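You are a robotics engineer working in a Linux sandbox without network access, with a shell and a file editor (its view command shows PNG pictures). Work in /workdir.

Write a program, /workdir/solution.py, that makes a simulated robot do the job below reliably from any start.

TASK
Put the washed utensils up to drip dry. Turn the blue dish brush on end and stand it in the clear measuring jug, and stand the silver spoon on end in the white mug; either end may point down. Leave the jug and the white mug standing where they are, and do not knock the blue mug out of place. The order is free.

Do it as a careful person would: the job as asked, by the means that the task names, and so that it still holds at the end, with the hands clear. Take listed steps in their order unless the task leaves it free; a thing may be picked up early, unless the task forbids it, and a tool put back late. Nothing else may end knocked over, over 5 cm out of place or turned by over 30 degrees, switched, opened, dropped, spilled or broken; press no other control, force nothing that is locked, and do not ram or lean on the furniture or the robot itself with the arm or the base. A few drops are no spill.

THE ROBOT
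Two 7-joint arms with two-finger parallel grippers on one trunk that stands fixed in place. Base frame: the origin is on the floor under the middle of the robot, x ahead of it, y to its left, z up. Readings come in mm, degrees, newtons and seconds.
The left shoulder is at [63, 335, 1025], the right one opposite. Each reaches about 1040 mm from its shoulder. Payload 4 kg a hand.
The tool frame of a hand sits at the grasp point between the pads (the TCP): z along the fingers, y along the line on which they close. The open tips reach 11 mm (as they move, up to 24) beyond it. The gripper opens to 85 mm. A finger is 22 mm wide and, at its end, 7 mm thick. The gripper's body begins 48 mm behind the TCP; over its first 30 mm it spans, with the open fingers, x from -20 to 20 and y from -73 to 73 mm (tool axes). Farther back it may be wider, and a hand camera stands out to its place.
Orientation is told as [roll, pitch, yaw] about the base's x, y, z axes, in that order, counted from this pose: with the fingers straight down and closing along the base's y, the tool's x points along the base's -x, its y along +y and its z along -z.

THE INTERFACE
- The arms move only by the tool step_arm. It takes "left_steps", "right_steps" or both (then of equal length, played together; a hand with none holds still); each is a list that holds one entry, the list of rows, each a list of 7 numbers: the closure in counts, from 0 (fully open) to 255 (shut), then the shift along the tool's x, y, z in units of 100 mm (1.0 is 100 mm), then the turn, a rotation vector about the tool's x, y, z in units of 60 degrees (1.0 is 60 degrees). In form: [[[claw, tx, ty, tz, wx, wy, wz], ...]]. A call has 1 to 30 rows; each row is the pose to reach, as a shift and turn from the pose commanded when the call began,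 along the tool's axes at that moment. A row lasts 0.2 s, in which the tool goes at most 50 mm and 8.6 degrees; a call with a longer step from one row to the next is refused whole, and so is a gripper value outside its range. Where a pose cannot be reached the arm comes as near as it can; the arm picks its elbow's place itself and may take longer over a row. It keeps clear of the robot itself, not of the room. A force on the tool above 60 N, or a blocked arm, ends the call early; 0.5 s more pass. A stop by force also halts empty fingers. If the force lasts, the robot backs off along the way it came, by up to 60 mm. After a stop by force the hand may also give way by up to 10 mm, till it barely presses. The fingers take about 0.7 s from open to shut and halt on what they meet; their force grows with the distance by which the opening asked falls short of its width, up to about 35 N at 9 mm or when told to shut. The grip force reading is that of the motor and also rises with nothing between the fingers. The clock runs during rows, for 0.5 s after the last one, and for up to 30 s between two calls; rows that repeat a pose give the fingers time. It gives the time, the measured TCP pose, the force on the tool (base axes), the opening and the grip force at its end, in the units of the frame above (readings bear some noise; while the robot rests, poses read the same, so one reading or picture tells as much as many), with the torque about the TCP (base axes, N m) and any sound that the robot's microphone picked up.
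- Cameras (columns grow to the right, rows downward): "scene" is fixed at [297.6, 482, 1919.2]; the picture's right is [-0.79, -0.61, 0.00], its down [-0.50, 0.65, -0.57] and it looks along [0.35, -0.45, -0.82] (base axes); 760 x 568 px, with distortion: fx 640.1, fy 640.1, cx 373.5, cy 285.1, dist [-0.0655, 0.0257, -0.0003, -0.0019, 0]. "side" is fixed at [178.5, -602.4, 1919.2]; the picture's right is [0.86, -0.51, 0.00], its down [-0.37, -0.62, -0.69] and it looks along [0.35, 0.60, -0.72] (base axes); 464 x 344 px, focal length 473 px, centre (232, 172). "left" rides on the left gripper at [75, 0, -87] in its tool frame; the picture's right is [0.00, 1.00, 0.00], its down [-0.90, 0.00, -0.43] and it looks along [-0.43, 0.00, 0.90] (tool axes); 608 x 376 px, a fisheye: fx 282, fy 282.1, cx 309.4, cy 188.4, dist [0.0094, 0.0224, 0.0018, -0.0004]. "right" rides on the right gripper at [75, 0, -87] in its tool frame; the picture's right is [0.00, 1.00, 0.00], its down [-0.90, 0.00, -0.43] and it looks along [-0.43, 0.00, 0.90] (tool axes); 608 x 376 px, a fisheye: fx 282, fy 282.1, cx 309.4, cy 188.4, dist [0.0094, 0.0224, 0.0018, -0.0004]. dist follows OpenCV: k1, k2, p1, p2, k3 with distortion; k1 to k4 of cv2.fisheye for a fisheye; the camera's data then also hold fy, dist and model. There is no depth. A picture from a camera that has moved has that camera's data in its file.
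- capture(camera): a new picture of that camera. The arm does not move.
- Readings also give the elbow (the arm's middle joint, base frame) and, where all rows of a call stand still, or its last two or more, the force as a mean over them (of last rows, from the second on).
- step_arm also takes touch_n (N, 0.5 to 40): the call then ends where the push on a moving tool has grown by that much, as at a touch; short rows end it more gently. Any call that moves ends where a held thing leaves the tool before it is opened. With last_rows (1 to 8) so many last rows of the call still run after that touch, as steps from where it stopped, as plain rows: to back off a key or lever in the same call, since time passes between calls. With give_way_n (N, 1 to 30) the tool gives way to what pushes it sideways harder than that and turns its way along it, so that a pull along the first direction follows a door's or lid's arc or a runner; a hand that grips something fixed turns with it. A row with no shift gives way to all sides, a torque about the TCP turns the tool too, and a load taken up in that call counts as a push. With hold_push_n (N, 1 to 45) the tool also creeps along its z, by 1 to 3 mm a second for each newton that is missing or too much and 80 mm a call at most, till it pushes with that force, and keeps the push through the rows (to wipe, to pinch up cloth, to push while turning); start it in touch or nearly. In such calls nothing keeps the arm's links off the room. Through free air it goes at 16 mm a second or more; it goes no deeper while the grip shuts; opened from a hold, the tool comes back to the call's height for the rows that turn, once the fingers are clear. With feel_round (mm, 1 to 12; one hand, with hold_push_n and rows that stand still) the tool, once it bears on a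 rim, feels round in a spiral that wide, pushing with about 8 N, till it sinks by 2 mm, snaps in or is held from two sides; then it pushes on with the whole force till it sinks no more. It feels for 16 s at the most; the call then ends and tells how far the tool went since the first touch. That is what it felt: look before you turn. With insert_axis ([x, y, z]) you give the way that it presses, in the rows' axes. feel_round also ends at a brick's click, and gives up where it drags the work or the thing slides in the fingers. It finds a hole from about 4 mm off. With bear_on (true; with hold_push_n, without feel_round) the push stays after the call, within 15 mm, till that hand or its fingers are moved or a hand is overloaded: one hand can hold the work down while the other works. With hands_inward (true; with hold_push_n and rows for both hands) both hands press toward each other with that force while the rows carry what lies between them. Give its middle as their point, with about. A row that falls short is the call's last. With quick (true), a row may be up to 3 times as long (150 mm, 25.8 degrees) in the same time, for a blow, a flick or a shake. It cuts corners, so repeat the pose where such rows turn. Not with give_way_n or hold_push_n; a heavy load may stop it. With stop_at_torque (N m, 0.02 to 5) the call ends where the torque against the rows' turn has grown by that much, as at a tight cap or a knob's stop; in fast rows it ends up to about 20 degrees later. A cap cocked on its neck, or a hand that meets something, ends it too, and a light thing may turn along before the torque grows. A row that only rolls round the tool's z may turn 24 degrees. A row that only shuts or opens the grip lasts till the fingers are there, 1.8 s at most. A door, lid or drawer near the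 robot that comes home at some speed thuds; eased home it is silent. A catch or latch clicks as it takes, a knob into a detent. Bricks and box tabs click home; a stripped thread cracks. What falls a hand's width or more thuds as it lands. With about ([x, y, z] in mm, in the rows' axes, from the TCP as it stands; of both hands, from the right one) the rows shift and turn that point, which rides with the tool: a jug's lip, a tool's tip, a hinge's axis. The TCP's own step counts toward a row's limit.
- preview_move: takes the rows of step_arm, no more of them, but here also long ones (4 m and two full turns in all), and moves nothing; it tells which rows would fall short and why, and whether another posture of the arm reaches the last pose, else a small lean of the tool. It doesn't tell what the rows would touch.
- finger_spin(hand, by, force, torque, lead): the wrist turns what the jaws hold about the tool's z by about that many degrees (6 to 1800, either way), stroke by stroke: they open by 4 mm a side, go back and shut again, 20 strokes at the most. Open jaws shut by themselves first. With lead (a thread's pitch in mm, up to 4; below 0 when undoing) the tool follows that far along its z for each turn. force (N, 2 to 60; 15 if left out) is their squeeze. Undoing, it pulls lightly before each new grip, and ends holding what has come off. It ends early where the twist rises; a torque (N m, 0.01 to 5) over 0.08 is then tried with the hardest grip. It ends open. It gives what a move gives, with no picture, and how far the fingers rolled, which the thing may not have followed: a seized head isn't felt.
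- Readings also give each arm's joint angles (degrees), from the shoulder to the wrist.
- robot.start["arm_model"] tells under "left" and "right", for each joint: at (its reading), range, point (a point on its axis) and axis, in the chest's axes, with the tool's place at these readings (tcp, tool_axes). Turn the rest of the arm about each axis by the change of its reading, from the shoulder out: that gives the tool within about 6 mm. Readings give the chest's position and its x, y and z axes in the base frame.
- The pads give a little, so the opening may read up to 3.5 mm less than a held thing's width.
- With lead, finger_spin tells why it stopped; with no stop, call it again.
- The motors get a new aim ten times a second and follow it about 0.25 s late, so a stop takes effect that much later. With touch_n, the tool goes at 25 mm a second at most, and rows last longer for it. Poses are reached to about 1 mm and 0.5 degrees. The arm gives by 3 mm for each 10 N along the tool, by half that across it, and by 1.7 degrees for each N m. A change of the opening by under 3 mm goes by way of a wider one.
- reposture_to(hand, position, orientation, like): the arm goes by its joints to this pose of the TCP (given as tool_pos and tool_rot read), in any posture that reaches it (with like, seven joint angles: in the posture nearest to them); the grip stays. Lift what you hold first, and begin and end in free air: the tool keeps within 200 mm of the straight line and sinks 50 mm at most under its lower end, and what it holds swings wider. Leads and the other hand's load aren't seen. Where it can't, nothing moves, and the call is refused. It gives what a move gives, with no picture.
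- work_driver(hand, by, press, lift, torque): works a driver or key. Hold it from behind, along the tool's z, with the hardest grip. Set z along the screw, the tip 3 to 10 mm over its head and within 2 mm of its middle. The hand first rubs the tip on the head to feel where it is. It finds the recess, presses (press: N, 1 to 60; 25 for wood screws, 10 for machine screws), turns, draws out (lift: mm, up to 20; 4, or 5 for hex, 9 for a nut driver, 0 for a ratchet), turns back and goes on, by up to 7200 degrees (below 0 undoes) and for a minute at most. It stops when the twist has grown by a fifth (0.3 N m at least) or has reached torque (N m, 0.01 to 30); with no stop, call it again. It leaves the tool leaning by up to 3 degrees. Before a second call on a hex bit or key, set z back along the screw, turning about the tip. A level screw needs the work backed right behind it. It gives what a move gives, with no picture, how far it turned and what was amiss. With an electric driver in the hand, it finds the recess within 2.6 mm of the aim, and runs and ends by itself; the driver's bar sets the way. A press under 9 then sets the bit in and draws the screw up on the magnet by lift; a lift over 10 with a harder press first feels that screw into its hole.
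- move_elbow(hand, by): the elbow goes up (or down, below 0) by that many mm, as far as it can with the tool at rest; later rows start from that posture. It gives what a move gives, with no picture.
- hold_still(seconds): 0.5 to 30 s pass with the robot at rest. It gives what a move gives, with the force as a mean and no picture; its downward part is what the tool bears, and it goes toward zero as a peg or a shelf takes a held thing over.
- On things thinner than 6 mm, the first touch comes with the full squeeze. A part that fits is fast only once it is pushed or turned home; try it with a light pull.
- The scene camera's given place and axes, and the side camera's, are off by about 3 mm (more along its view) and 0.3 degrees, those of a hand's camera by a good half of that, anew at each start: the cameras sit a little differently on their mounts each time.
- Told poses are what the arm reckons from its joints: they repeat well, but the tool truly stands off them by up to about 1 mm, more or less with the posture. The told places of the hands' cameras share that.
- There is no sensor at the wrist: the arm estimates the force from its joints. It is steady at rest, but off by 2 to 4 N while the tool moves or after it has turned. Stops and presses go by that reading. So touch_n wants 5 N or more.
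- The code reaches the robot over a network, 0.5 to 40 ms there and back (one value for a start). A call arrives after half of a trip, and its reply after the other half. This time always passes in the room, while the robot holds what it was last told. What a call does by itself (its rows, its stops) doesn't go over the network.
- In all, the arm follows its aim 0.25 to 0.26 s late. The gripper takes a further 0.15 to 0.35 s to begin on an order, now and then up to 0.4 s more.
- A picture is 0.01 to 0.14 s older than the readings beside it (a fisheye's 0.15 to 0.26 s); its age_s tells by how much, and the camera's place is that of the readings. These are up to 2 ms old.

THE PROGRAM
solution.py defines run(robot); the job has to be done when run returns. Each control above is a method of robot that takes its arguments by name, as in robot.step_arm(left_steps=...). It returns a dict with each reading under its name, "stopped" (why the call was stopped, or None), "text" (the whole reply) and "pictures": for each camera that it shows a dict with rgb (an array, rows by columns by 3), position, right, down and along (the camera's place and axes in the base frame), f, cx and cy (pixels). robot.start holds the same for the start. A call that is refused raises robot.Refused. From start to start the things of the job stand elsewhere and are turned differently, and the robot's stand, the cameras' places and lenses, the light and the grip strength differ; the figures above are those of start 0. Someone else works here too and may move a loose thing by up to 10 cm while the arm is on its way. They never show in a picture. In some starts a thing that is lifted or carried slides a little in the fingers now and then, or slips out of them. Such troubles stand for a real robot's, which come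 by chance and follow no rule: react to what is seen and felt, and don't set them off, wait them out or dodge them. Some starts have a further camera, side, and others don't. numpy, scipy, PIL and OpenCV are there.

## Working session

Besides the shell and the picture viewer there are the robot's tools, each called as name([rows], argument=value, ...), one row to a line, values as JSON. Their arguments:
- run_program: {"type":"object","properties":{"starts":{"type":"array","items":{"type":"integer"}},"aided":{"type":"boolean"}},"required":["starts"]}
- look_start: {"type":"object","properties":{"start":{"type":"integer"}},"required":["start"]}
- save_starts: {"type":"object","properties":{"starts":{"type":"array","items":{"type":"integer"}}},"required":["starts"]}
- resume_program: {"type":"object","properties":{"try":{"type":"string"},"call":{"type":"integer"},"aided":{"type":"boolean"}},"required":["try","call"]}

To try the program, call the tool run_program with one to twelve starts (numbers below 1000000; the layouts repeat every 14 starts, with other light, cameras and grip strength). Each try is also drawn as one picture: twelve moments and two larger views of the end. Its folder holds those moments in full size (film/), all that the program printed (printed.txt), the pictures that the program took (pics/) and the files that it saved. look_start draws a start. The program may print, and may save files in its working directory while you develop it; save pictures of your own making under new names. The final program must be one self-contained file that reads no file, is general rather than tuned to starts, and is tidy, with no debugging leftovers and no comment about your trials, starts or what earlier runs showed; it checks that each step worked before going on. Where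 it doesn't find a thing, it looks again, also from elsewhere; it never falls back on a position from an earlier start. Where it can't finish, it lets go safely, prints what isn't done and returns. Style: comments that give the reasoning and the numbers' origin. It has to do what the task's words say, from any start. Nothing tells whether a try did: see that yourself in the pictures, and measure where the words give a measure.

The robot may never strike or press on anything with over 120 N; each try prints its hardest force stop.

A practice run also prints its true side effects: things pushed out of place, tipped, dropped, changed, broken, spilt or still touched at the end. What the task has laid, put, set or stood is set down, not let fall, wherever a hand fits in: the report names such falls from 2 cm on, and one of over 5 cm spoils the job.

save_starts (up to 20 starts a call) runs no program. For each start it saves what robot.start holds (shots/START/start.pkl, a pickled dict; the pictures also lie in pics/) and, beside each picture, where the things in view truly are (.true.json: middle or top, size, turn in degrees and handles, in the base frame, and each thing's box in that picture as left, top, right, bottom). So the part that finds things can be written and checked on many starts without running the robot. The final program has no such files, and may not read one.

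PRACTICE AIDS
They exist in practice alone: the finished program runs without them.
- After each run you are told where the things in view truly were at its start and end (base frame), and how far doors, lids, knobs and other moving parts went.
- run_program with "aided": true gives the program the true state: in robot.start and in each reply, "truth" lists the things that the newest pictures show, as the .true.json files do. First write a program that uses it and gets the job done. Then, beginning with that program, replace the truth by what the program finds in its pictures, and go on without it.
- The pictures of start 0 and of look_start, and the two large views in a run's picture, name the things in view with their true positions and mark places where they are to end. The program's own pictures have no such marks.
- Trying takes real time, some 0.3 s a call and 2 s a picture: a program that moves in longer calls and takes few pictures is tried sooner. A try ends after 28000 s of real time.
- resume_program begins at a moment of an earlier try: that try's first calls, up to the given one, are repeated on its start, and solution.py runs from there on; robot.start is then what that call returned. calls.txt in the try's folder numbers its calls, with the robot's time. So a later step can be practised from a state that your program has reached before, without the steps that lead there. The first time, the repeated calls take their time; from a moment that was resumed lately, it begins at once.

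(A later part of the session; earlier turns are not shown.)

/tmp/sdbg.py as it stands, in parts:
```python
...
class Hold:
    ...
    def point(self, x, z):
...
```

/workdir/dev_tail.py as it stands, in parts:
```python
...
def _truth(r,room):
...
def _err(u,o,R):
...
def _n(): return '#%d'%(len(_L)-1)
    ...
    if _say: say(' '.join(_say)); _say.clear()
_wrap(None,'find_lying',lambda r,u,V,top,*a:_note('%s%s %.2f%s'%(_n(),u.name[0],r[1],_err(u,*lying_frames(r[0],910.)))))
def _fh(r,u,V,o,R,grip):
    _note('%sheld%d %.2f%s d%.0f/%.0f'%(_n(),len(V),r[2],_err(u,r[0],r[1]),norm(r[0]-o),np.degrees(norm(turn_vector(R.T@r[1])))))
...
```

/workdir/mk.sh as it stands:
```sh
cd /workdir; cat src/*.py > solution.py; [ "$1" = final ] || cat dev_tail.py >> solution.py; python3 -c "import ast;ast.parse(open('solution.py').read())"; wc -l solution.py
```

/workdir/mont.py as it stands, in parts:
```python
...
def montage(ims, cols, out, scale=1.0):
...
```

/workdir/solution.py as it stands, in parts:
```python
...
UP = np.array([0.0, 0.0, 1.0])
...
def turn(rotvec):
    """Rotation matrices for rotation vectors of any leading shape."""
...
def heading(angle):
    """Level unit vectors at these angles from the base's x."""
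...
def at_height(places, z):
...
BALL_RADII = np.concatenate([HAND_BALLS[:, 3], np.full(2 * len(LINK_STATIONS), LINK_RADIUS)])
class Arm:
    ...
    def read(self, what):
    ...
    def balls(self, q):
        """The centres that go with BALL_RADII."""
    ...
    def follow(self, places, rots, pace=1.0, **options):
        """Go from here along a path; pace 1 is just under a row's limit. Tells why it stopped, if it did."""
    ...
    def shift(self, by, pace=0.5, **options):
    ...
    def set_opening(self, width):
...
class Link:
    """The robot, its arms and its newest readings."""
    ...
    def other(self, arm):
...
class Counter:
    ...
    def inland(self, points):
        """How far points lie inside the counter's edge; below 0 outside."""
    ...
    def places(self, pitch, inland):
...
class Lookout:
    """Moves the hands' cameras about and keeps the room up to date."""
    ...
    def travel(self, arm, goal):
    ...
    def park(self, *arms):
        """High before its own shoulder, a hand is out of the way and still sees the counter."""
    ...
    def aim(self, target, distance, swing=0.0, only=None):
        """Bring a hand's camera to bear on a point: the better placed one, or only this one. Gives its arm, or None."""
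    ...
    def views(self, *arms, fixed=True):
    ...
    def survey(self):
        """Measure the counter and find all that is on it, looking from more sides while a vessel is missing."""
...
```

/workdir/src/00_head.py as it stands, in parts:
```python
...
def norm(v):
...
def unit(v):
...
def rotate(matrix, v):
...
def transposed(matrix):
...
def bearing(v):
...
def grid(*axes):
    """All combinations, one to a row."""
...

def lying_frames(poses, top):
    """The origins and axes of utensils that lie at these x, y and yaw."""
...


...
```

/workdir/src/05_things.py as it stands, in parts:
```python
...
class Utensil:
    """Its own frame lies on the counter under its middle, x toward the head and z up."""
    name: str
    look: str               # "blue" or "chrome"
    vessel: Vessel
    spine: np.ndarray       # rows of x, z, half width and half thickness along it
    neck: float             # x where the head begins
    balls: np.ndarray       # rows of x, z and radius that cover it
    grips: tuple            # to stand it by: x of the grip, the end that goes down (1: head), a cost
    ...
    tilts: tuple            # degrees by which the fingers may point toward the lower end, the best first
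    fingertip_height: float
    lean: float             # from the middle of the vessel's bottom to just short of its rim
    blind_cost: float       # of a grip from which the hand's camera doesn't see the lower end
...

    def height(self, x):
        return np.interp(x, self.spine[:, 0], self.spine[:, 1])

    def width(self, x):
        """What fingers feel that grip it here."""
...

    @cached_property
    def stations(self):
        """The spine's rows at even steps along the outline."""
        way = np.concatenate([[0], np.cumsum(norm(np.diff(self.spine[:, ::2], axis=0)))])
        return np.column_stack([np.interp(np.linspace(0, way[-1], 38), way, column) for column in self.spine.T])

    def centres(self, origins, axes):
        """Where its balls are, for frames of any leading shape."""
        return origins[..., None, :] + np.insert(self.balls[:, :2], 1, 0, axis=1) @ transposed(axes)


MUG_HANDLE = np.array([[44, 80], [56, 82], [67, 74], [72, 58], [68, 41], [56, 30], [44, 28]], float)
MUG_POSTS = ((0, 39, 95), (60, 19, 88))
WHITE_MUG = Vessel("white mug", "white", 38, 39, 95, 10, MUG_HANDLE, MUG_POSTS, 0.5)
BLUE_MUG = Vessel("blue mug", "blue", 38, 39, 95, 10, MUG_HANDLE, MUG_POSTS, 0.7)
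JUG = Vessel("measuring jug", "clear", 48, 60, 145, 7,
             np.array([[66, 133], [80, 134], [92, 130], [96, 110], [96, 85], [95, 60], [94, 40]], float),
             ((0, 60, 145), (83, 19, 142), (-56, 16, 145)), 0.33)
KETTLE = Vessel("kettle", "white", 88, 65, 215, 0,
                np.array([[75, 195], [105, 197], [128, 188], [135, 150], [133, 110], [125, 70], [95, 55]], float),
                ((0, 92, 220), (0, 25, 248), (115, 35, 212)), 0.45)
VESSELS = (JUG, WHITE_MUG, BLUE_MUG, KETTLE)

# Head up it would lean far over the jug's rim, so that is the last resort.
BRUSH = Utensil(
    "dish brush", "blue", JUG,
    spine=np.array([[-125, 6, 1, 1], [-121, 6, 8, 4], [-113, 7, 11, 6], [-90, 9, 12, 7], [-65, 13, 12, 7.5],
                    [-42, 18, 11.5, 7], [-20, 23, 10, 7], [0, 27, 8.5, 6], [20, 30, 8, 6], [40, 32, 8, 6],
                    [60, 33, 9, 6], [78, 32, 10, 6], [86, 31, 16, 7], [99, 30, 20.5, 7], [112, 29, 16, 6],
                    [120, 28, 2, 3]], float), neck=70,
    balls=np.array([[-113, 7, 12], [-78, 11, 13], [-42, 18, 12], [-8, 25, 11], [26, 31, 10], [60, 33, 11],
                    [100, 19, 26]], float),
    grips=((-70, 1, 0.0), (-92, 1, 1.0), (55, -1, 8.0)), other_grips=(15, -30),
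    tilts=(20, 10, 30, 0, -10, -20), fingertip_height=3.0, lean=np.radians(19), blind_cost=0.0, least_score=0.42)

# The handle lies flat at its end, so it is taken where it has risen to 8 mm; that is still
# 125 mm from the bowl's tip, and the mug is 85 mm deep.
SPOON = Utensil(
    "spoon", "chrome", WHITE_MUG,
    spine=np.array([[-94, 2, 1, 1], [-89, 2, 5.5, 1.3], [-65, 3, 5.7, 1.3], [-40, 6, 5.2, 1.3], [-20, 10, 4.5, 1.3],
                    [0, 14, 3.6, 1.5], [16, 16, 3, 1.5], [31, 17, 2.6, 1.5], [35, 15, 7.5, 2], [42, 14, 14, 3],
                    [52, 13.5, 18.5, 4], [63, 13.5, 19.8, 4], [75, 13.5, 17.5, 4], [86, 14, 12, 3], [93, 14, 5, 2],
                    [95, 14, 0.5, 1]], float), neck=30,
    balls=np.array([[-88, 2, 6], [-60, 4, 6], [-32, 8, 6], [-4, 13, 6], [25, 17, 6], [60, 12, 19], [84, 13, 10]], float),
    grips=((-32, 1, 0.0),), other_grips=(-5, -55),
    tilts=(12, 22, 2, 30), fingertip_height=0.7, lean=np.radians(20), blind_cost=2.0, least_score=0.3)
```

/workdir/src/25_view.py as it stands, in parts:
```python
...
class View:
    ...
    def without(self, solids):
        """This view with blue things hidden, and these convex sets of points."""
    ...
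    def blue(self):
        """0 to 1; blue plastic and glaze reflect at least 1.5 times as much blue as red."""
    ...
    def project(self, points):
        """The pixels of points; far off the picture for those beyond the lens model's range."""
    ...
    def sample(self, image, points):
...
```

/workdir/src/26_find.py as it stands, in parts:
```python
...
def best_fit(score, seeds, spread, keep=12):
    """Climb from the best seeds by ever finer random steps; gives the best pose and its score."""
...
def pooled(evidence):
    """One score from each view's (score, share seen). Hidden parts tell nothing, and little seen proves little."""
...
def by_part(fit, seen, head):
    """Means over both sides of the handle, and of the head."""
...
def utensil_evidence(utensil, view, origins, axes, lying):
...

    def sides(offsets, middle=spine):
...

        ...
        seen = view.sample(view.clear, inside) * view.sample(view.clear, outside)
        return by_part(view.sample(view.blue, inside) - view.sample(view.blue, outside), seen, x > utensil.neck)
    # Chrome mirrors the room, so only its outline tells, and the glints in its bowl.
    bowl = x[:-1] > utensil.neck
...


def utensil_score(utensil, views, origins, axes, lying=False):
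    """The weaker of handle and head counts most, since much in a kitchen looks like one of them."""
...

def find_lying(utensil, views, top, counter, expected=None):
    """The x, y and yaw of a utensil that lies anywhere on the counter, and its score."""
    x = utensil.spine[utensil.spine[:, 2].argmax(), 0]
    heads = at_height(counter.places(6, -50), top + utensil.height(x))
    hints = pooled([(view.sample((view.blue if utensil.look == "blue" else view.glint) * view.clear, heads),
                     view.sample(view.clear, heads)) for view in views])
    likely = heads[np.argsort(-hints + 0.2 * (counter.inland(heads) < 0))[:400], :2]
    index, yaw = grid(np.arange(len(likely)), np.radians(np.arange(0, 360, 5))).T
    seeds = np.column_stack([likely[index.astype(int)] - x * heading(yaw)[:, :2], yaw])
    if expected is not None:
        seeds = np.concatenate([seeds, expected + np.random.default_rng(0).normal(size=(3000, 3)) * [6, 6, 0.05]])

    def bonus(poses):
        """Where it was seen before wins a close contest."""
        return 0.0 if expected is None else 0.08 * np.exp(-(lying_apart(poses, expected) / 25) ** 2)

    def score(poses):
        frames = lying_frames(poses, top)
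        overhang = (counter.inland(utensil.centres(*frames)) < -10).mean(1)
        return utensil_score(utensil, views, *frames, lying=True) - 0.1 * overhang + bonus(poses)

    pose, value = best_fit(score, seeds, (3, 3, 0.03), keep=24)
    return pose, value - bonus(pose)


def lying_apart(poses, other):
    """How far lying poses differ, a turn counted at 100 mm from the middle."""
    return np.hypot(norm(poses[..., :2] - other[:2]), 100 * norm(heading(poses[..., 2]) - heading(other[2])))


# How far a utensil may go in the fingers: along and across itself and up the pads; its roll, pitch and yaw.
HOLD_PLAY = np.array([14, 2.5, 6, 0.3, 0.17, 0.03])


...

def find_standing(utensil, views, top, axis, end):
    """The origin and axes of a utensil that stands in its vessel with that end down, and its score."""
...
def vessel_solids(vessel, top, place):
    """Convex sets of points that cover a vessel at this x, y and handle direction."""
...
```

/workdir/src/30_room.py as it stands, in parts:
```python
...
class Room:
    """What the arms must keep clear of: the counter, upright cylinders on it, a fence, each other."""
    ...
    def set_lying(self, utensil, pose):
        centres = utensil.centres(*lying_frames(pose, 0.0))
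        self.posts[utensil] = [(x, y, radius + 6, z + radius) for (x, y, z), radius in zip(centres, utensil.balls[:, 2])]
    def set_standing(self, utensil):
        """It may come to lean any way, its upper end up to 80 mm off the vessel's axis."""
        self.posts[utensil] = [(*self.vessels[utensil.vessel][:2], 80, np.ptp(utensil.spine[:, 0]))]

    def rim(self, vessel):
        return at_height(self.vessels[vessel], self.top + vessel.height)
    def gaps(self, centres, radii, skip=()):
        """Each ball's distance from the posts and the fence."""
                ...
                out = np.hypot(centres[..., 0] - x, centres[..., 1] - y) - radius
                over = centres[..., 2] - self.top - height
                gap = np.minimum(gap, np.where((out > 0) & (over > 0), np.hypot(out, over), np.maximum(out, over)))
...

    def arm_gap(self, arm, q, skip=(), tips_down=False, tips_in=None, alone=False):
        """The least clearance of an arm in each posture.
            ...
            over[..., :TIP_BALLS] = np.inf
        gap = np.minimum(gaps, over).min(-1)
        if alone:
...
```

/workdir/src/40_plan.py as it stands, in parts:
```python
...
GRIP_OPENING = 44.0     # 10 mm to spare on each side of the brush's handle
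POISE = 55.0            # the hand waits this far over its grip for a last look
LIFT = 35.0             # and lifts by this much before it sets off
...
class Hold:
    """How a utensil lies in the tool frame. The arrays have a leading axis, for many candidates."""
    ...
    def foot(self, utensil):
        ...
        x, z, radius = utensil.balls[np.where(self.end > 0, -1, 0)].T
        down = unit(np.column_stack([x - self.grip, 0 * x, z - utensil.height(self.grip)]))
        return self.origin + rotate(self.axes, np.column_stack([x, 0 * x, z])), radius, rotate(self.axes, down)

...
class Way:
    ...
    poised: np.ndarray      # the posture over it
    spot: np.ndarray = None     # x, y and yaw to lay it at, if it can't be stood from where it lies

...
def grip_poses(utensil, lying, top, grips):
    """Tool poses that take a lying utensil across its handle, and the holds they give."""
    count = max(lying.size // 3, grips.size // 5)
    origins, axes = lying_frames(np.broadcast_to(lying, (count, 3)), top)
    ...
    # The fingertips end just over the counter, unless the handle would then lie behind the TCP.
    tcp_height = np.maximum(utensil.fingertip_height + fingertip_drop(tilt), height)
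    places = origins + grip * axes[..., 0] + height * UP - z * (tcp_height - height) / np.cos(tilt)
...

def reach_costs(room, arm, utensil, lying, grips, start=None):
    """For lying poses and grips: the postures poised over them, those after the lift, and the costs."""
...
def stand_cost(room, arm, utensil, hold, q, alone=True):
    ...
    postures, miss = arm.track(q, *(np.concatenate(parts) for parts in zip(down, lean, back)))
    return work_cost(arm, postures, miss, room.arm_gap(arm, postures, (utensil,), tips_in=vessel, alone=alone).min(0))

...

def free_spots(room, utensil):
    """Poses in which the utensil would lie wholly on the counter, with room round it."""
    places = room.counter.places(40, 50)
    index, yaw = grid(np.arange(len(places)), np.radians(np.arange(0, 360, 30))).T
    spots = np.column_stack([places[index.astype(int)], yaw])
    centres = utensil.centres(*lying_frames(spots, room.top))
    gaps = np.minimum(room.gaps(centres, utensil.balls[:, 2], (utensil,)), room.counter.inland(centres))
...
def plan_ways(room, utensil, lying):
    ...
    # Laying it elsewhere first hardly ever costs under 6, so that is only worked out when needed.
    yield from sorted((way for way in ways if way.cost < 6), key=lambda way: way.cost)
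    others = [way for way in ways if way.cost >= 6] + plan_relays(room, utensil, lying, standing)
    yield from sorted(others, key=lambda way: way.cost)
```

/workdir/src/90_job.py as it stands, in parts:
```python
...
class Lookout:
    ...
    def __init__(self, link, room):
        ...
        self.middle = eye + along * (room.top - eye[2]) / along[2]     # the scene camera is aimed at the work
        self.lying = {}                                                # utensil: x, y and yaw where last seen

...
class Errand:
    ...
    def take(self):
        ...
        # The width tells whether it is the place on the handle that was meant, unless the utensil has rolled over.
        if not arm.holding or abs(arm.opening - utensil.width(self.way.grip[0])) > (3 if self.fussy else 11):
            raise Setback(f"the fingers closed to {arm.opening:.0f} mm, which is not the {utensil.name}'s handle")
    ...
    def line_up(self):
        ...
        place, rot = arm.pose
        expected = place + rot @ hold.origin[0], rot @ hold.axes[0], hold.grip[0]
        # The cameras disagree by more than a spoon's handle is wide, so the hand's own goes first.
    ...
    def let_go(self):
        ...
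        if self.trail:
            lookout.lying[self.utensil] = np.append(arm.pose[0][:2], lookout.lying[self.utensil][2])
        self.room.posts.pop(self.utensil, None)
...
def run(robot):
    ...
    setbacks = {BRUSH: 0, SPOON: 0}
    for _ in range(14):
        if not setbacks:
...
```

```bash
cd /workdir; cat > sub.py <<'EOF'
def sub(f,a,b,n=1):
    f='/workdir/src/'+f; s=open(f).read(); assert s.count(a)==n,(f,a,s.count(a)); open(f,'w').write(s.replace(a,b))
def cut(f,a,b,new):
    f='/workdir/src/'+f; s=open(f).read(); i=s.index(a); j=s.index(b,i) if b else len(s); open(f,'w').write(s[:i]+new+s[j:])
EOF
python3 - <<'EOF'
from sub import *
f='05_things.py'
sub(f,'''# Head up it would lean far over the jug's rim, so that is the last resort.''','''# The nearer the head it is taken, the deeper it lies in the pads and the better it is balanced; at -53 the
# fingers still end 20 mm over the jug's rim. Head up it would lean by over 40 degrees: that is the last resort.''')
sub(f,'[99, 30, 20.5, 7], [112, 29, 16, 6],\n                    [120, 28, 2, 3]]','[99, 31, 20.5, 7], [112, 31, 16, 6],\n                    [120, 31, 2, 3]]')
sub(f,'grips=((-70, 1, 0.0), (-92, 1, 1.0), (55, -1, 8.0))','grips=((-53, 1, 0.0), (-70, 1, 3.0), (55, -1, 16.0))')
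sub(f,'tilts=(20, 10, 30, 0, -10, -20), fingertip_height=3.0, ','tilts=(12, 22, 2, 32, -8, -18), ')
sub(f,'''so it is taken where it has risen to 8 mm; that is still
# 125 mm from the bowl's tip, and the mug is 85 mm deep.''','''so it is taken where it has risen to 9 mm; that is still
# 120 mm from the bowl's tip, and the mug is 85 mm deep.''')
sub(f,'grips=((-32, 1, 0.0),)','grips=((-26, 1, 0.0), (-38, 1, 2.5))')
sub(f,'fingertip_height=0.7, ','')
sub(f,'    fingertip_height: float\n','')
f='40_plan.py'
sub(f,'utensil.fingertip_height + fingertip_drop(tilt)','TIP_GAP + fingertip_drop(tilt)')
sub(f,"POISE = 55.0 ","TIP_GAP = 0.8           # between the shut fingertips and the counter\nPOISE = 55.0 ")
sub(f,'(utensil,), tips_in=vessel, alone=alone)','(utensil,), alone=alone)')
sub(f,'under 6','under 7'); sub(f,'way.cost < 6','way.cost < 7'); sub(f,'way.cost >= 6','way.cost >= 7')
f='30_room.py'
cut(f,'    def arm_gap(','        over = centres','''    def arm_gap(self, arm, q, skip=(), tips_down=False, alone=False):
        """The least clearance of an arm in each posture; with tips_down the fingertips may reach the counter."""
        centres = arm.balls(q)
''')
sub(f,'gap = np.minimum(gaps, over).min(-1)','gap = np.minimum(self.gaps(centres, BALL_RADII, skip), over).min(-1)')
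cut(f,'        """It may come to lean any way','    def rim(','''        """It may come to lean any way, its upper end up to 0.43 of its length off the vessel's axis."""
        length = np.ptp(utensil.spine[:, 0])
        self.posts[utensil] = [(*self.vessels[utensil.vessel][:2], 0.43 * length, length)]

''')
EOF
cat > dev_drop.py <<'EOF'

def run(robot):
    import itertools
    link=Link(robot); room=Room(link); lo=Lookout(link,room); _truth(robot.start,None); lo.survey(); room.top=910; rng=np.random.default_rng(int(robot.start['left_tool_pos'][0]))
    arm=link.arms[1]; home=np.array([*room.counter.places(10,0)[room.counter.inland(room.counter.places(10,0)).argmax()],910]); home[:2]=[690,-30]
    u=BRUSH if WHICH(robot) else SPOON; room.posts.pop(u)
    for k in range(9):
        t=_T[u.name]; L=np.array([*t['centre'][:2],np.radians(t['yaw'])])
        if t['centre'][2]<905 or t['centre'][2]>945: print('lost',t); break
        G=grip_table(u,[(0 if u is BRUSH else 5,1,0)],(0,15,-15)); best=None
        for a in link.arms:
            q,_,c=reach_costs(room,a,u,L,G); i=c.argmin()
            if best is None or c[i]<best[0]: best=c[i],a,q[i],G[i]
        c,arm,q,g=best
        if np.isinf(c): print('unreachable'); break
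        lo.park(link.other(arm)); lo.travel(arm,q); lo.views(arm); P,R,h=grip_poses(u,L,910,g); P[0,2]=910+.8+fingertip_drop(g[2])
        arm.set_opening(55); arm.follow(P,R,.3); arm.set_opening(0); w=arm.opening
        ht=rng.uniform(20,110); ang=rng.uniform(0,1.1); p=np.array([*home[:2],910+ht+30+np.sin(ang)*120]); tw=turn(np.cross(UP,heading(L[2]))*ang)@R[0]
        rl=rng.choice([-1,1])*rng.uniform(0,.9)*(k>2); tw=turn(heading(L[2])*rl)@tw
        arm.shift(60*UP); arm.follow([p+20*UP],R,.7); arm.follow([p+20*UP],[tw],.7); arm.set_opening(85); arm.shift(40*UP); lo.views(arm)
        t=_T[u.name]; lo.aim(at_height(np.array(t['centre']),910),290); lo.views(*link.arms); t=_T[u.name]
        hd=(np.array(t['handles'][0])-t['centre'])@turn(np.radians(t['yaw'])*UP)
        print(_n(),u.name[:5],'w%.1f h%.0f a%.0f r%.0f ->'%(w,ht,np.degrees(ang),np.degrees(rl)),t['centre'],'yaw',t['yaw'],'tilt',t['tilt'],t['foot_top_z'],hd.round())
    pickle.dump(_L,open('data.pkl','wb'))
EOF
(cat src/*.py dev_tail.py; echo "WHICH=lambda r: True"; cat dev_drop.py) > solution.py; python3 -c "
import json
for i in (5,6,11,12):
    print(i,[(t['name'][:5],t['centre'][:2],t['yaw']) for t in json.load(open(f'shots/{i}/pics/000_scene.true.json'))['things'] if t['name'] in('spoon','dish brush','mug','measuring jug')])"
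```

```text
5 [('dish ', [646.0, -9.0], 91.0), ('measu', [805.0, -11.0], 75.0), ('spoon', [539.0, -107.0], 77.0), ('mug', [520.0, 81.0], 160.0), ('mug', [562.0, 345.0], 4.0)]
6 [('dish ', [680.0, -39.0], -90.0), ('measu', [861.0, -175.0], -106.0), ('spoon', [528.0, -68.0], 111.0), ('mug', [546.0, 128.0], 168.0), ('mug', [581.0, 265.0], -46.0)]
11 [('dish ', [680.0, -28.0], -90.0), ('measu', [793.0, -76.0], 96.0), ('spoon', [609.0, -129.0], -83.0), ('mug', [537.0, 153.0], -72.0), ('mug', [614.0, 313.0], 130.0)]
12 [('dish ', [686.0, -133.0], 112.0), ('measu', [891.0, -164.0], -17.0), ('spoon', [535.0, -92.0], -108.0), ('mug', [543.0, 110.0], -60.0), ('mug', [618.0, 315.0], 150.0)]
```

run_program(starts=[41], aided=true)

```text
start 41: the program ran to its end; ended at 160 s after 118 calls; force stops 0; side effects: none; picture: runs/019_start41/film.png
truly, at the start (base frame, mm): dish brush middle [680.0, 22.0, 930.0], turned -90.0 degrees; measuring jug middle [932.0, -105.0, 982.0], turned -154.0 degrees; spoon middle [544.0, -34.0, 919.0], turned 69.0 degrees; mug middle [581.0, 186.0, 957.0], turned -175.0 degrees; mug middle [627.0, 393.0, 957.0], turned -70.0 degrees
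truly, at the end (base frame, mm): dish brush middle [670.0, 137.0, 922.0], turned -127.0 degrees; measuring jug middle [932.0, -105.0, 982.0], turned -154.0 degrees; spoon middle [539.0, -32.0, 919.0], turned 71.0 degrees; mug middle [581.0, 186.0, 957.0], turned -174.0 degrees; mug middle [627.0, 393.0, 957.0], turned -70.0 degrees; kettle switch middle [794.0, 242.0, 948.0], turned to 0.0 degrees (shut 0.0, open 14.0); top sink unit drawer middle [718.0, 187.0, 779.0], slid to 0.0 (shut 0.0, open 475.0); kettle middle [890.0, 266.0, 1024.0], turned -90.0 degrees; kettle lid middle [891.0, 294.0, 1125.0], turned to -0.0 degrees (shut 0.0, open 82.0); kettle base middle [890.0, 298.0, 921.0], turned -90.0 degrees
truly, parts that move: kettle lid turns from 0 (shut) to 82 (open) degrees: -0 at the start, -0 to -0 on the way, -0 at the end; kettle switch turns from 0 (shut) to 14 (open) degrees: 0 at the start, 0 to 0 on the way, 0 at the end; top sink unit drawer slides from 0 (shut) to 475 (open) mm: 0 at the start, 0 to 0 on the way, 0 at the end; second sink unit drawer slides from 0 (shut) to 475 (open) mm: 0 at the start, 0 to 0 on the way, 0 at the end
#7 dish  w19.5 h41 a17 r-0 -> [682.0, 11.0, 930.0] yaw -92.0 tilt 0 [910.0, 949.0] [-65.  -1.  -7.]
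#10 dish  w19.5 h62 a45 r-0 -> [674.0, 15.0, 930.0] yaw -92.0 tilt 0 [910.0, 949.0] [-65.  -1.  -7.]
#13 dish  w19.5 h104 a16 r0 -> [673.0, 16.0, 930.0] yaw -94.0 tilt 0 [910.0, 949.0] [-65.  -1.  -7.]
#16 dish  w20.1 h67 a55 r-38 -> [670.0, 137.0, 922.0] yaw -127.0 tilt 142 [879.0, 966.0] [-65.  -3.  -1.]
unreachable
```

```bash
cd /workdir; sh mk.sh; cat > e19.py <<'EOF'
from lib import *
def draw(v,u,o,R,col):
    x,z,hw,ht=u.stations.T
    for s in(1,-1):
        p=v.project(o+np.column_stack([x,s*hw,z])@R.T); cv2.polylines(v.im,[(p*2*8).astype(np.int32)],False,col,1,cv2.LINE_AA,3)
def crop(v,c,r=230):
    p=(v.project(np.array([c]))[0]*2).astype(int); return np.pad(v.im,((r,r),(r,r),(0,0)))[max(p[1],0):max(p[1],0)+2*r,max(p[0],0):max(p[0],0)+2*r]
class C:
    places=staticmethod(lambda a,b: grid(np.arange(480,1000,6),np.arange(-350,400,6))); inland=staticmethod(lambda p: np.full(p.shape[:-1],100.))
if __name__=='__main__':
  d=pickle.load(open(sys.argv[1],'rb')); ims=[]; u=BRUSH if sys.argv[2]=='b' else SPOON
  for i in eval(sys.argv[3]):
    s=d[i]; V=views(s); t=s['truth'][u.name]; true=np.array([*t['centre'][:2],np.radians(t['yaw'])])
    W=V if u is BRUSH else [v.without([x for ve in VESSELS[1:] for x in vessel_solids(ve,910,s['vessels'][ve.name])]) for v in V]
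    p,sc=find_lying(u,W,910,C); print(i,t['tilt'],((p-true)@turn(true[2]*UP)).round(2),round(sc,2))
    for v in sorted(V,key=lambda v:norm(v.eye-t['centre']))[:int(sys.argv[4])]:
        v.im=cv2.resize(v.rgb[...,::-1],None,fx=2,fy=2,interpolation=cv2.INTER_CUBIC); draw(v,u,*lying_frames(p,910.),(0,255,0)); ims.append(crop(v,t['centre']))
  montage(ims,4,'v/a.png',.9)
EOF
python3 e19.py runs/019_start41/data.pkl b "[13,16]" 2
```

```text
1553 solution.py
13 0 [-4.15 -1.54  6.28] 0.79
16 142 [-4.83 -2.7   3.3 ] 0.36
```

View /workdir/v/a.png

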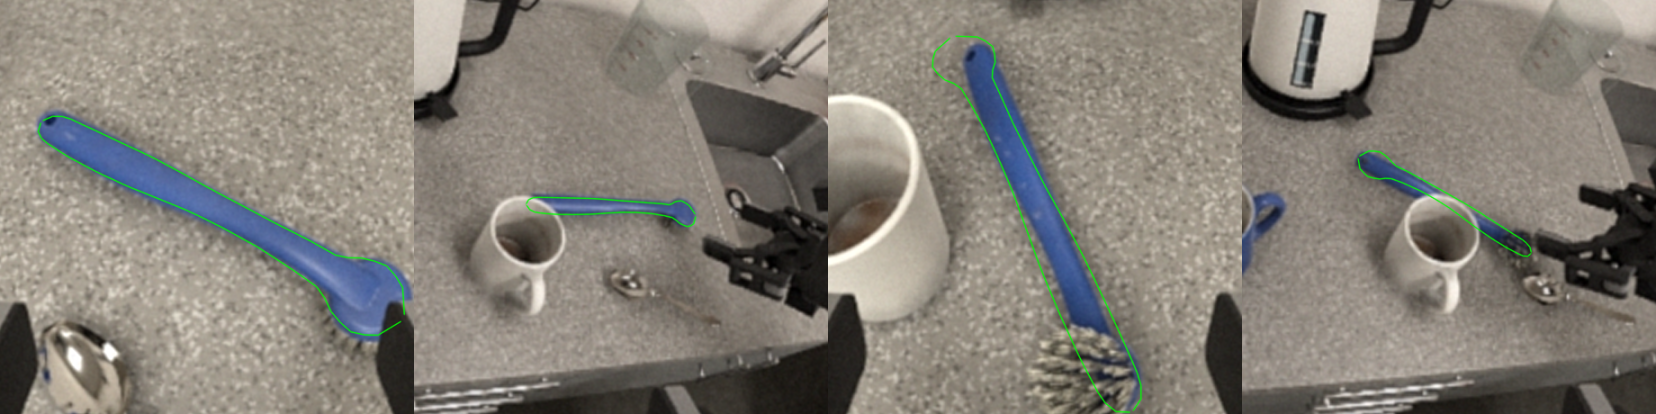

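```bash
cd /workdir; python3 - <<'EOF'
from sub import *
cut('00_head.py','def lying_frames','RING =','')
f='05_things.py'
sub(f,'''    """Its own frame lies on the counter under its middle, x toward the head and z up."""''',
'''    """Its own frame lies on the counter under its middle, x toward the head and z up.

    A lying pose is the x and y of its middle, its yaw, and its roll: after a fall it may lie any side up.
    """''')
sub(f,'''    neck: float             # x where the head begins
''','''    keel: tuple             # one more such row, for what the head stands on
    neck: float             # x where the head begins
    balance: float          # x of its centre of mass
    rolls: tuple            # degrees, roughly, at which it can also come to rest
''')
cut(f,'    def height(self, x):','    def width(','''    def point(self, x):
        """The middle of the handle at x."""
        return np.stack([x, 0 * x, np.interp(x, self.spine[:, 0], self.spine[:, 1])], -1)

    def tangent(self, x):
        return unit(self.point(x + 10) - self.point(x - 10))

''')
sub(f,'''    def centres(self, origins, axes):''','''    @cached_property
    def rests(self):
        """Rolls, and for each the pitch and the height of its middle where its centre of mass lies lowest."""
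        x, z, half_width, half_thickness = np.vstack([self.stations, self.keel]).T
        rolls, slopes = np.linspace(0, 2 * np.pi, 72, endpoint=False), np.linspace(-0.25, 0.25, 101)
        cos, sin = np.cos(rolls)[:, None], np.sin(rolls)[:, None]
        underside = (z - self.middle) * cos - np.hypot(half_width * sin, half_thickness * cos)
        support = (underside[:, None] - slopes[:, None] * (x - self.balance)).min(-1)
        slope = slopes[support.argmax(1)]
        return rolls, np.arctan(slope), slope * self.balance - support.max(1)

    @property
    def middle(self):
        return (self.spine[:, 1] + self.spine[:, 3]).max() / 2

    def lying_frames(self, poses, top):
        """Its origins and axes in lying poses."""
        rolls, pitches, heights = self.rests
        pitch, height = (np.interp(poses[..., 3], rolls, values, period=2 * np.pi) for values in (pitches, heights))
        axes = Rotation.from_euler("ZYX", np.stack([poses[..., 2], pitch, poses[..., 3]], -1)).as_matrix()
        return at_height(poses, top) + np.multiply.outer(height, UP) - self.middle * axes[..., 2], axes

    def centres(self, origins, axes):''')
sub(f,"[120, 31, 2, 3]], float), neck=70,","[120, 31, 2, 3]], float),\n    keel=(100, 3, 24, 3), neck=70, balance=15, rolls=(-140, -100, 100, 140, 180),")
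sub(f,"[95, 14, 0.5, 1]], float), neck=30,","[95, 14, 0.5, 1]], float),\n    keel=(63, 6, 10, 6), neck=30, balance=25, rolls=(180,),")
f='26_find.py'
sub(f,'''        return by_part(view.sample(view.blue, inside) - view.sample(view.blue, outside), seen, x > utensil.neck)
''','''        fit = view.sample(view.blue, inside) - view.sample(view.blue, outside)
        # From below, the bristles hide the head, and their coarse grain stands in for the blue.
        hidden = np.clip(-2 * unit(rays)[:, None, :, 2], 0, 1) * (x > utensil.neck)
        if hidden.any():
            tuft = sides(0.7 * flank, spine * [0.7, 0, 0.35] + [0.3 * utensil.keel[0], 0, 0])
            fit += hidden * (1.5 * view.sample(view.glint, tuft) - view.sample(view.blue, tuft) - 0.45 - fit)
        return by_part(fit, seen, x > utensil.neck)
''')
cut(f,'def find_lying','def lying_apart','''def find_lying(utensil, views, top, counter, expected=None):
    """The pose of a utensil that lies anywhere on the counter, and its score."""
    rng = np.random.default_rng(0)
    x, z = utensil.spine[utensil.spine[:, 2].argmax(), :2]
    heads = at_height(counter.places(6, -50), top + z)
    hints = pooled([(view.sample((view.blue if utensil.look == "blue" else view.glint) * view.clear, heads),
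                     view.sample(view.clear, heads)) for view in views])
    likely = heads[np.argsort(-hints + 0.2 * (counter.inland(heads) < 0))[:400], :2]
    index, yaw = grid(np.arange(len(likely)), np.radians(np.arange(0, 360, 5))).T
    seeds = np.column_stack([likely[index.astype(int)] - x * heading(yaw)[:, :2], yaw, 0 * yaw])
    if expected is not None:
        seeds = np.concatenate([seeds, expected + rng.normal(size=(3000, 4)) * [6, 6, 0.05, 0]])

    def favour(poses):
        """A close contest goes to where it was seen before, and to right side up."""
        near = 0.0 if expected is None else np.exp(-(lying_apart(poses, expected) / 25) ** 2)
        return 0.08 * near + 0.08 * (poses[..., 3] == 0)

    def score(poses):
        frames = utensil.lying_frames(poses, top)
        overhang = (counter.inland(utensil.centres(*frames)) < -10).mean(1)
        return utensil_score(utensil, views, *frames, lying=True) - 0.1 * overhang + favour(poses)

    first = best_fit(score, seeds, (3, 3, 0.03, 0), keep=24)
    # Rolled over, it still draws that fit onto its handle, though perhaps end for end.
    seeds = first[0] + rng.normal(size=(6000, 4)) * [10, 10, 0.08, 0]
    seeds[::2, 2] += np.pi
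    seeds[:, 3] = np.radians(rng.choice(utensil.rolls, len(seeds)))
    pose, value = max(first, best_fit(score, seeds, (3, 3, 0.03, 0.1 * (len(utensil.rolls) > 1))), key=lambda fit: fit[1])
    return pose, value - favour(pose)


''')
cut(f,'# How far a utensil may go','def find_standing','''# How far a utensil may go in the fingers: along and across its handle and up the pads; its roll, pitch and yaw.
HOLD_PLAY = np.array([14, 2.5, 6, 0.3, 0.17, 0.03])


def find_held(utensil, views, origin, axes, grip, closing):
    """The origin and axes of a held utensil, near those that it should have, and its score.

    closing is the line on which the fingers close.
    """
    pivot, along = origin + axes @ utensil.point(grip), axes @ utensil.tangent(grip)
    across = unit(closing - along * (closing @ along))
    jaws = np.column_stack([along, across, np.cross(along, across)])

    def frames(changes):
        turned = jaws @ Rotation.from_euler("xyz", changes[..., 3:]).as_matrix() @ jaws.T
        return pivot + changes[..., :3] @ jaws.T + turned @ (origin - pivot), turned @ axes

    def score(changes):
        # A squeezed handle may also flip onto another of its sides.
        surprise = np.minimum((changes / HOLD_PLAY) ** 2, [np.inf, np.inf, np.inf, 6, np.inf, np.inf])
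        return utensil_score(utensil, views, *frames(changes)) - 0.012 * surprise.sum(-1)

    seeds = np.random.default_rng(0).normal(size=(6000, 6)) * HOLD_PLAY * [1, 0.5, 0.6, 0.5, 1, 0.5]
    seeds[::2, 3] = np.linspace(-np.pi, np.pi, 3000)
    change, value = best_fit(score, seeds, HOLD_PLAY * [0.3, 0.6, 0.4, 0.5, 0.25, 0.6], keep=20)
    return *frames(change), value


''')
sub('30_room.py','utensil.centres(*lying_frames(pose, 0.0))','utensil.centres(*utensil.lying_frames(pose, 0.0))')
f='40_plan.py'
sub(f,'''        down = unit(np.column_stack([x - self.grip, 0 * x, z - utensil.height(self.grip)]))
        return self.origin + rotate(self.axes, np.column_stack([x, 0 * x, z])), radius, rotate(self.axes, down)''',
'''        centre = np.column_stack([x, 0 * x, z])
        return self.origin + rotate(self.axes, centre), radius, rotate(self.axes, unit(centre - utensil.point(self.grip)))''')
cut(f,'    count = max(lying.size','def reach_costs','''    count = max(lying.size // 4, grips.size // 5)
    origins, axes = utensil.lying_frames(np.broadcast_to(lying, (count, 4)), top)
    grip, end, tilt, side, _ = np.broadcast_to(grips, (count, 5)).T
    forward = end[:, None] * heading(bearing(rotate(axes, utensil.tangent(grip))))
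    cos, sin = np.cos(tilt)[:, None], np.sin(tilt)[:, None]
    z, x = sin * forward - cos * UP, side[:, None] * (cos * forward + sin * UP)
    rots = np.stack([x, np.cross(z, x), z], -1)
    points = origins + rotate(axes, utensil.point(grip))
    # The fingertips end just over the counter, unless the handle would then lie behind the TCP.
    places = points - z * np.maximum(top + TIP_GAP + fingertip_drop(tilt) - points[:, 2], 0)[:, None] / cos
    return places, rots, Hold(rotate(transposed(rots), origins - places), transposed(rots) @ axes, grip, end)


''')
sub(f,'def free_spots(room, utensil):','def free_spots(room, utensil, roll):')
sub(f,'np.column_stack([places[index.astype(int)], yaw])','np.column_stack([places[index.astype(int)], yaw, np.full(len(yaw), roll)])')
sub(f,'utensil.centres(*lying_frames(spots, room.top))','utensil.centres(*utensil.lying_frames(spots, room.top))')
sub(f,'free_spots(room, utensil)\n','free_spots(room, utensil, lying[3])\n')
sub(f,'# x, y and yaw to lay it at','# a pose to lay it in')
f='90_job.py'
sub(f,'# utensil: x, y and yaw where last seen','# utensil: the pose in which it was last seen')
sub(f,'rot @ hold.axes[0], hold.grip[0]','rot @ hold.axes[0], hold.grip[0], rot[:, 1]')
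sub(f,'lookout.lying[self.utensil][2])','lookout.lying[self.utensil][2:])')
sub(f,'''        if not arm.holding or abs(arm.opening - utensil.width(self.way.grip[0])) > (3 if self.fussy else 11):''',
'''        leeway = 3 if self.fussy and lookout.lying[utensil][3] == 0 else 11
        if not arm.holding or abs(arm.opening - utensil.width(self.way.grip[0])) > leeway:''')
sub(f,'range(14)','range(24)')
s=open('/workdir/dev_tail.py').read().replace("_err(u,*lying_frames(r[0],910.))","_err(u,*u.lying_frames(r[0],910.))+('r%.0f'%np.degrees(r[0][3]) if r[0][3] else '')").replace('def _fh(r,u,V,o,R,grip)','def _fh(r,u,V,o,R,*a)'); open('/workdir/dev_tail.py','w').write(s)
s=open('/workdir/e19.py').read().replace("np.radians(t['yaw'])])","np.radians(t['yaw']),0])").replace("((p-true)@turn(true[2]*UP)).round(2)","((p-true)[:3]@turn(true[2]*UP)).round(2),np.degrees(p[3]).round()").replace('lying_frames(p,910.)','u.lying_frames(p,910.)'); open('/workdir/e19.py','w').write(s)
EOF
python3 e19.py runs/019_start41/data.pkl b "[13,15,16]" 2; python3 -c "
from lib import *
for u in(BRUSH,SPOON): print(u.middle,np.degrees(u.rests[1][:37:4]).round(),u.rests[2][:37:4].round(1))"
```

```text
13 0 [-3.96 -1.48  6.28] 0.0 0.78
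15 142 [-7.79  0.08  6.36] 192.0 0.73
16 142 [-1.44 -0.46  6.31] -149.0 0.78
19.5 [-0. -1. -3. -3. -4. -3. -5. -6. -8. -9.] [19.  21.7 23.3 23.1 20.2 15.7 14.3 13.  13.4 13.5]
9.25 [-0. -0. -0. -3. -5. -6. -7. -7. -5. -4.] [ 8.9  9.3 10.1 12.2 13.6 13.6 11.9  9.   6.6  7.2]
```

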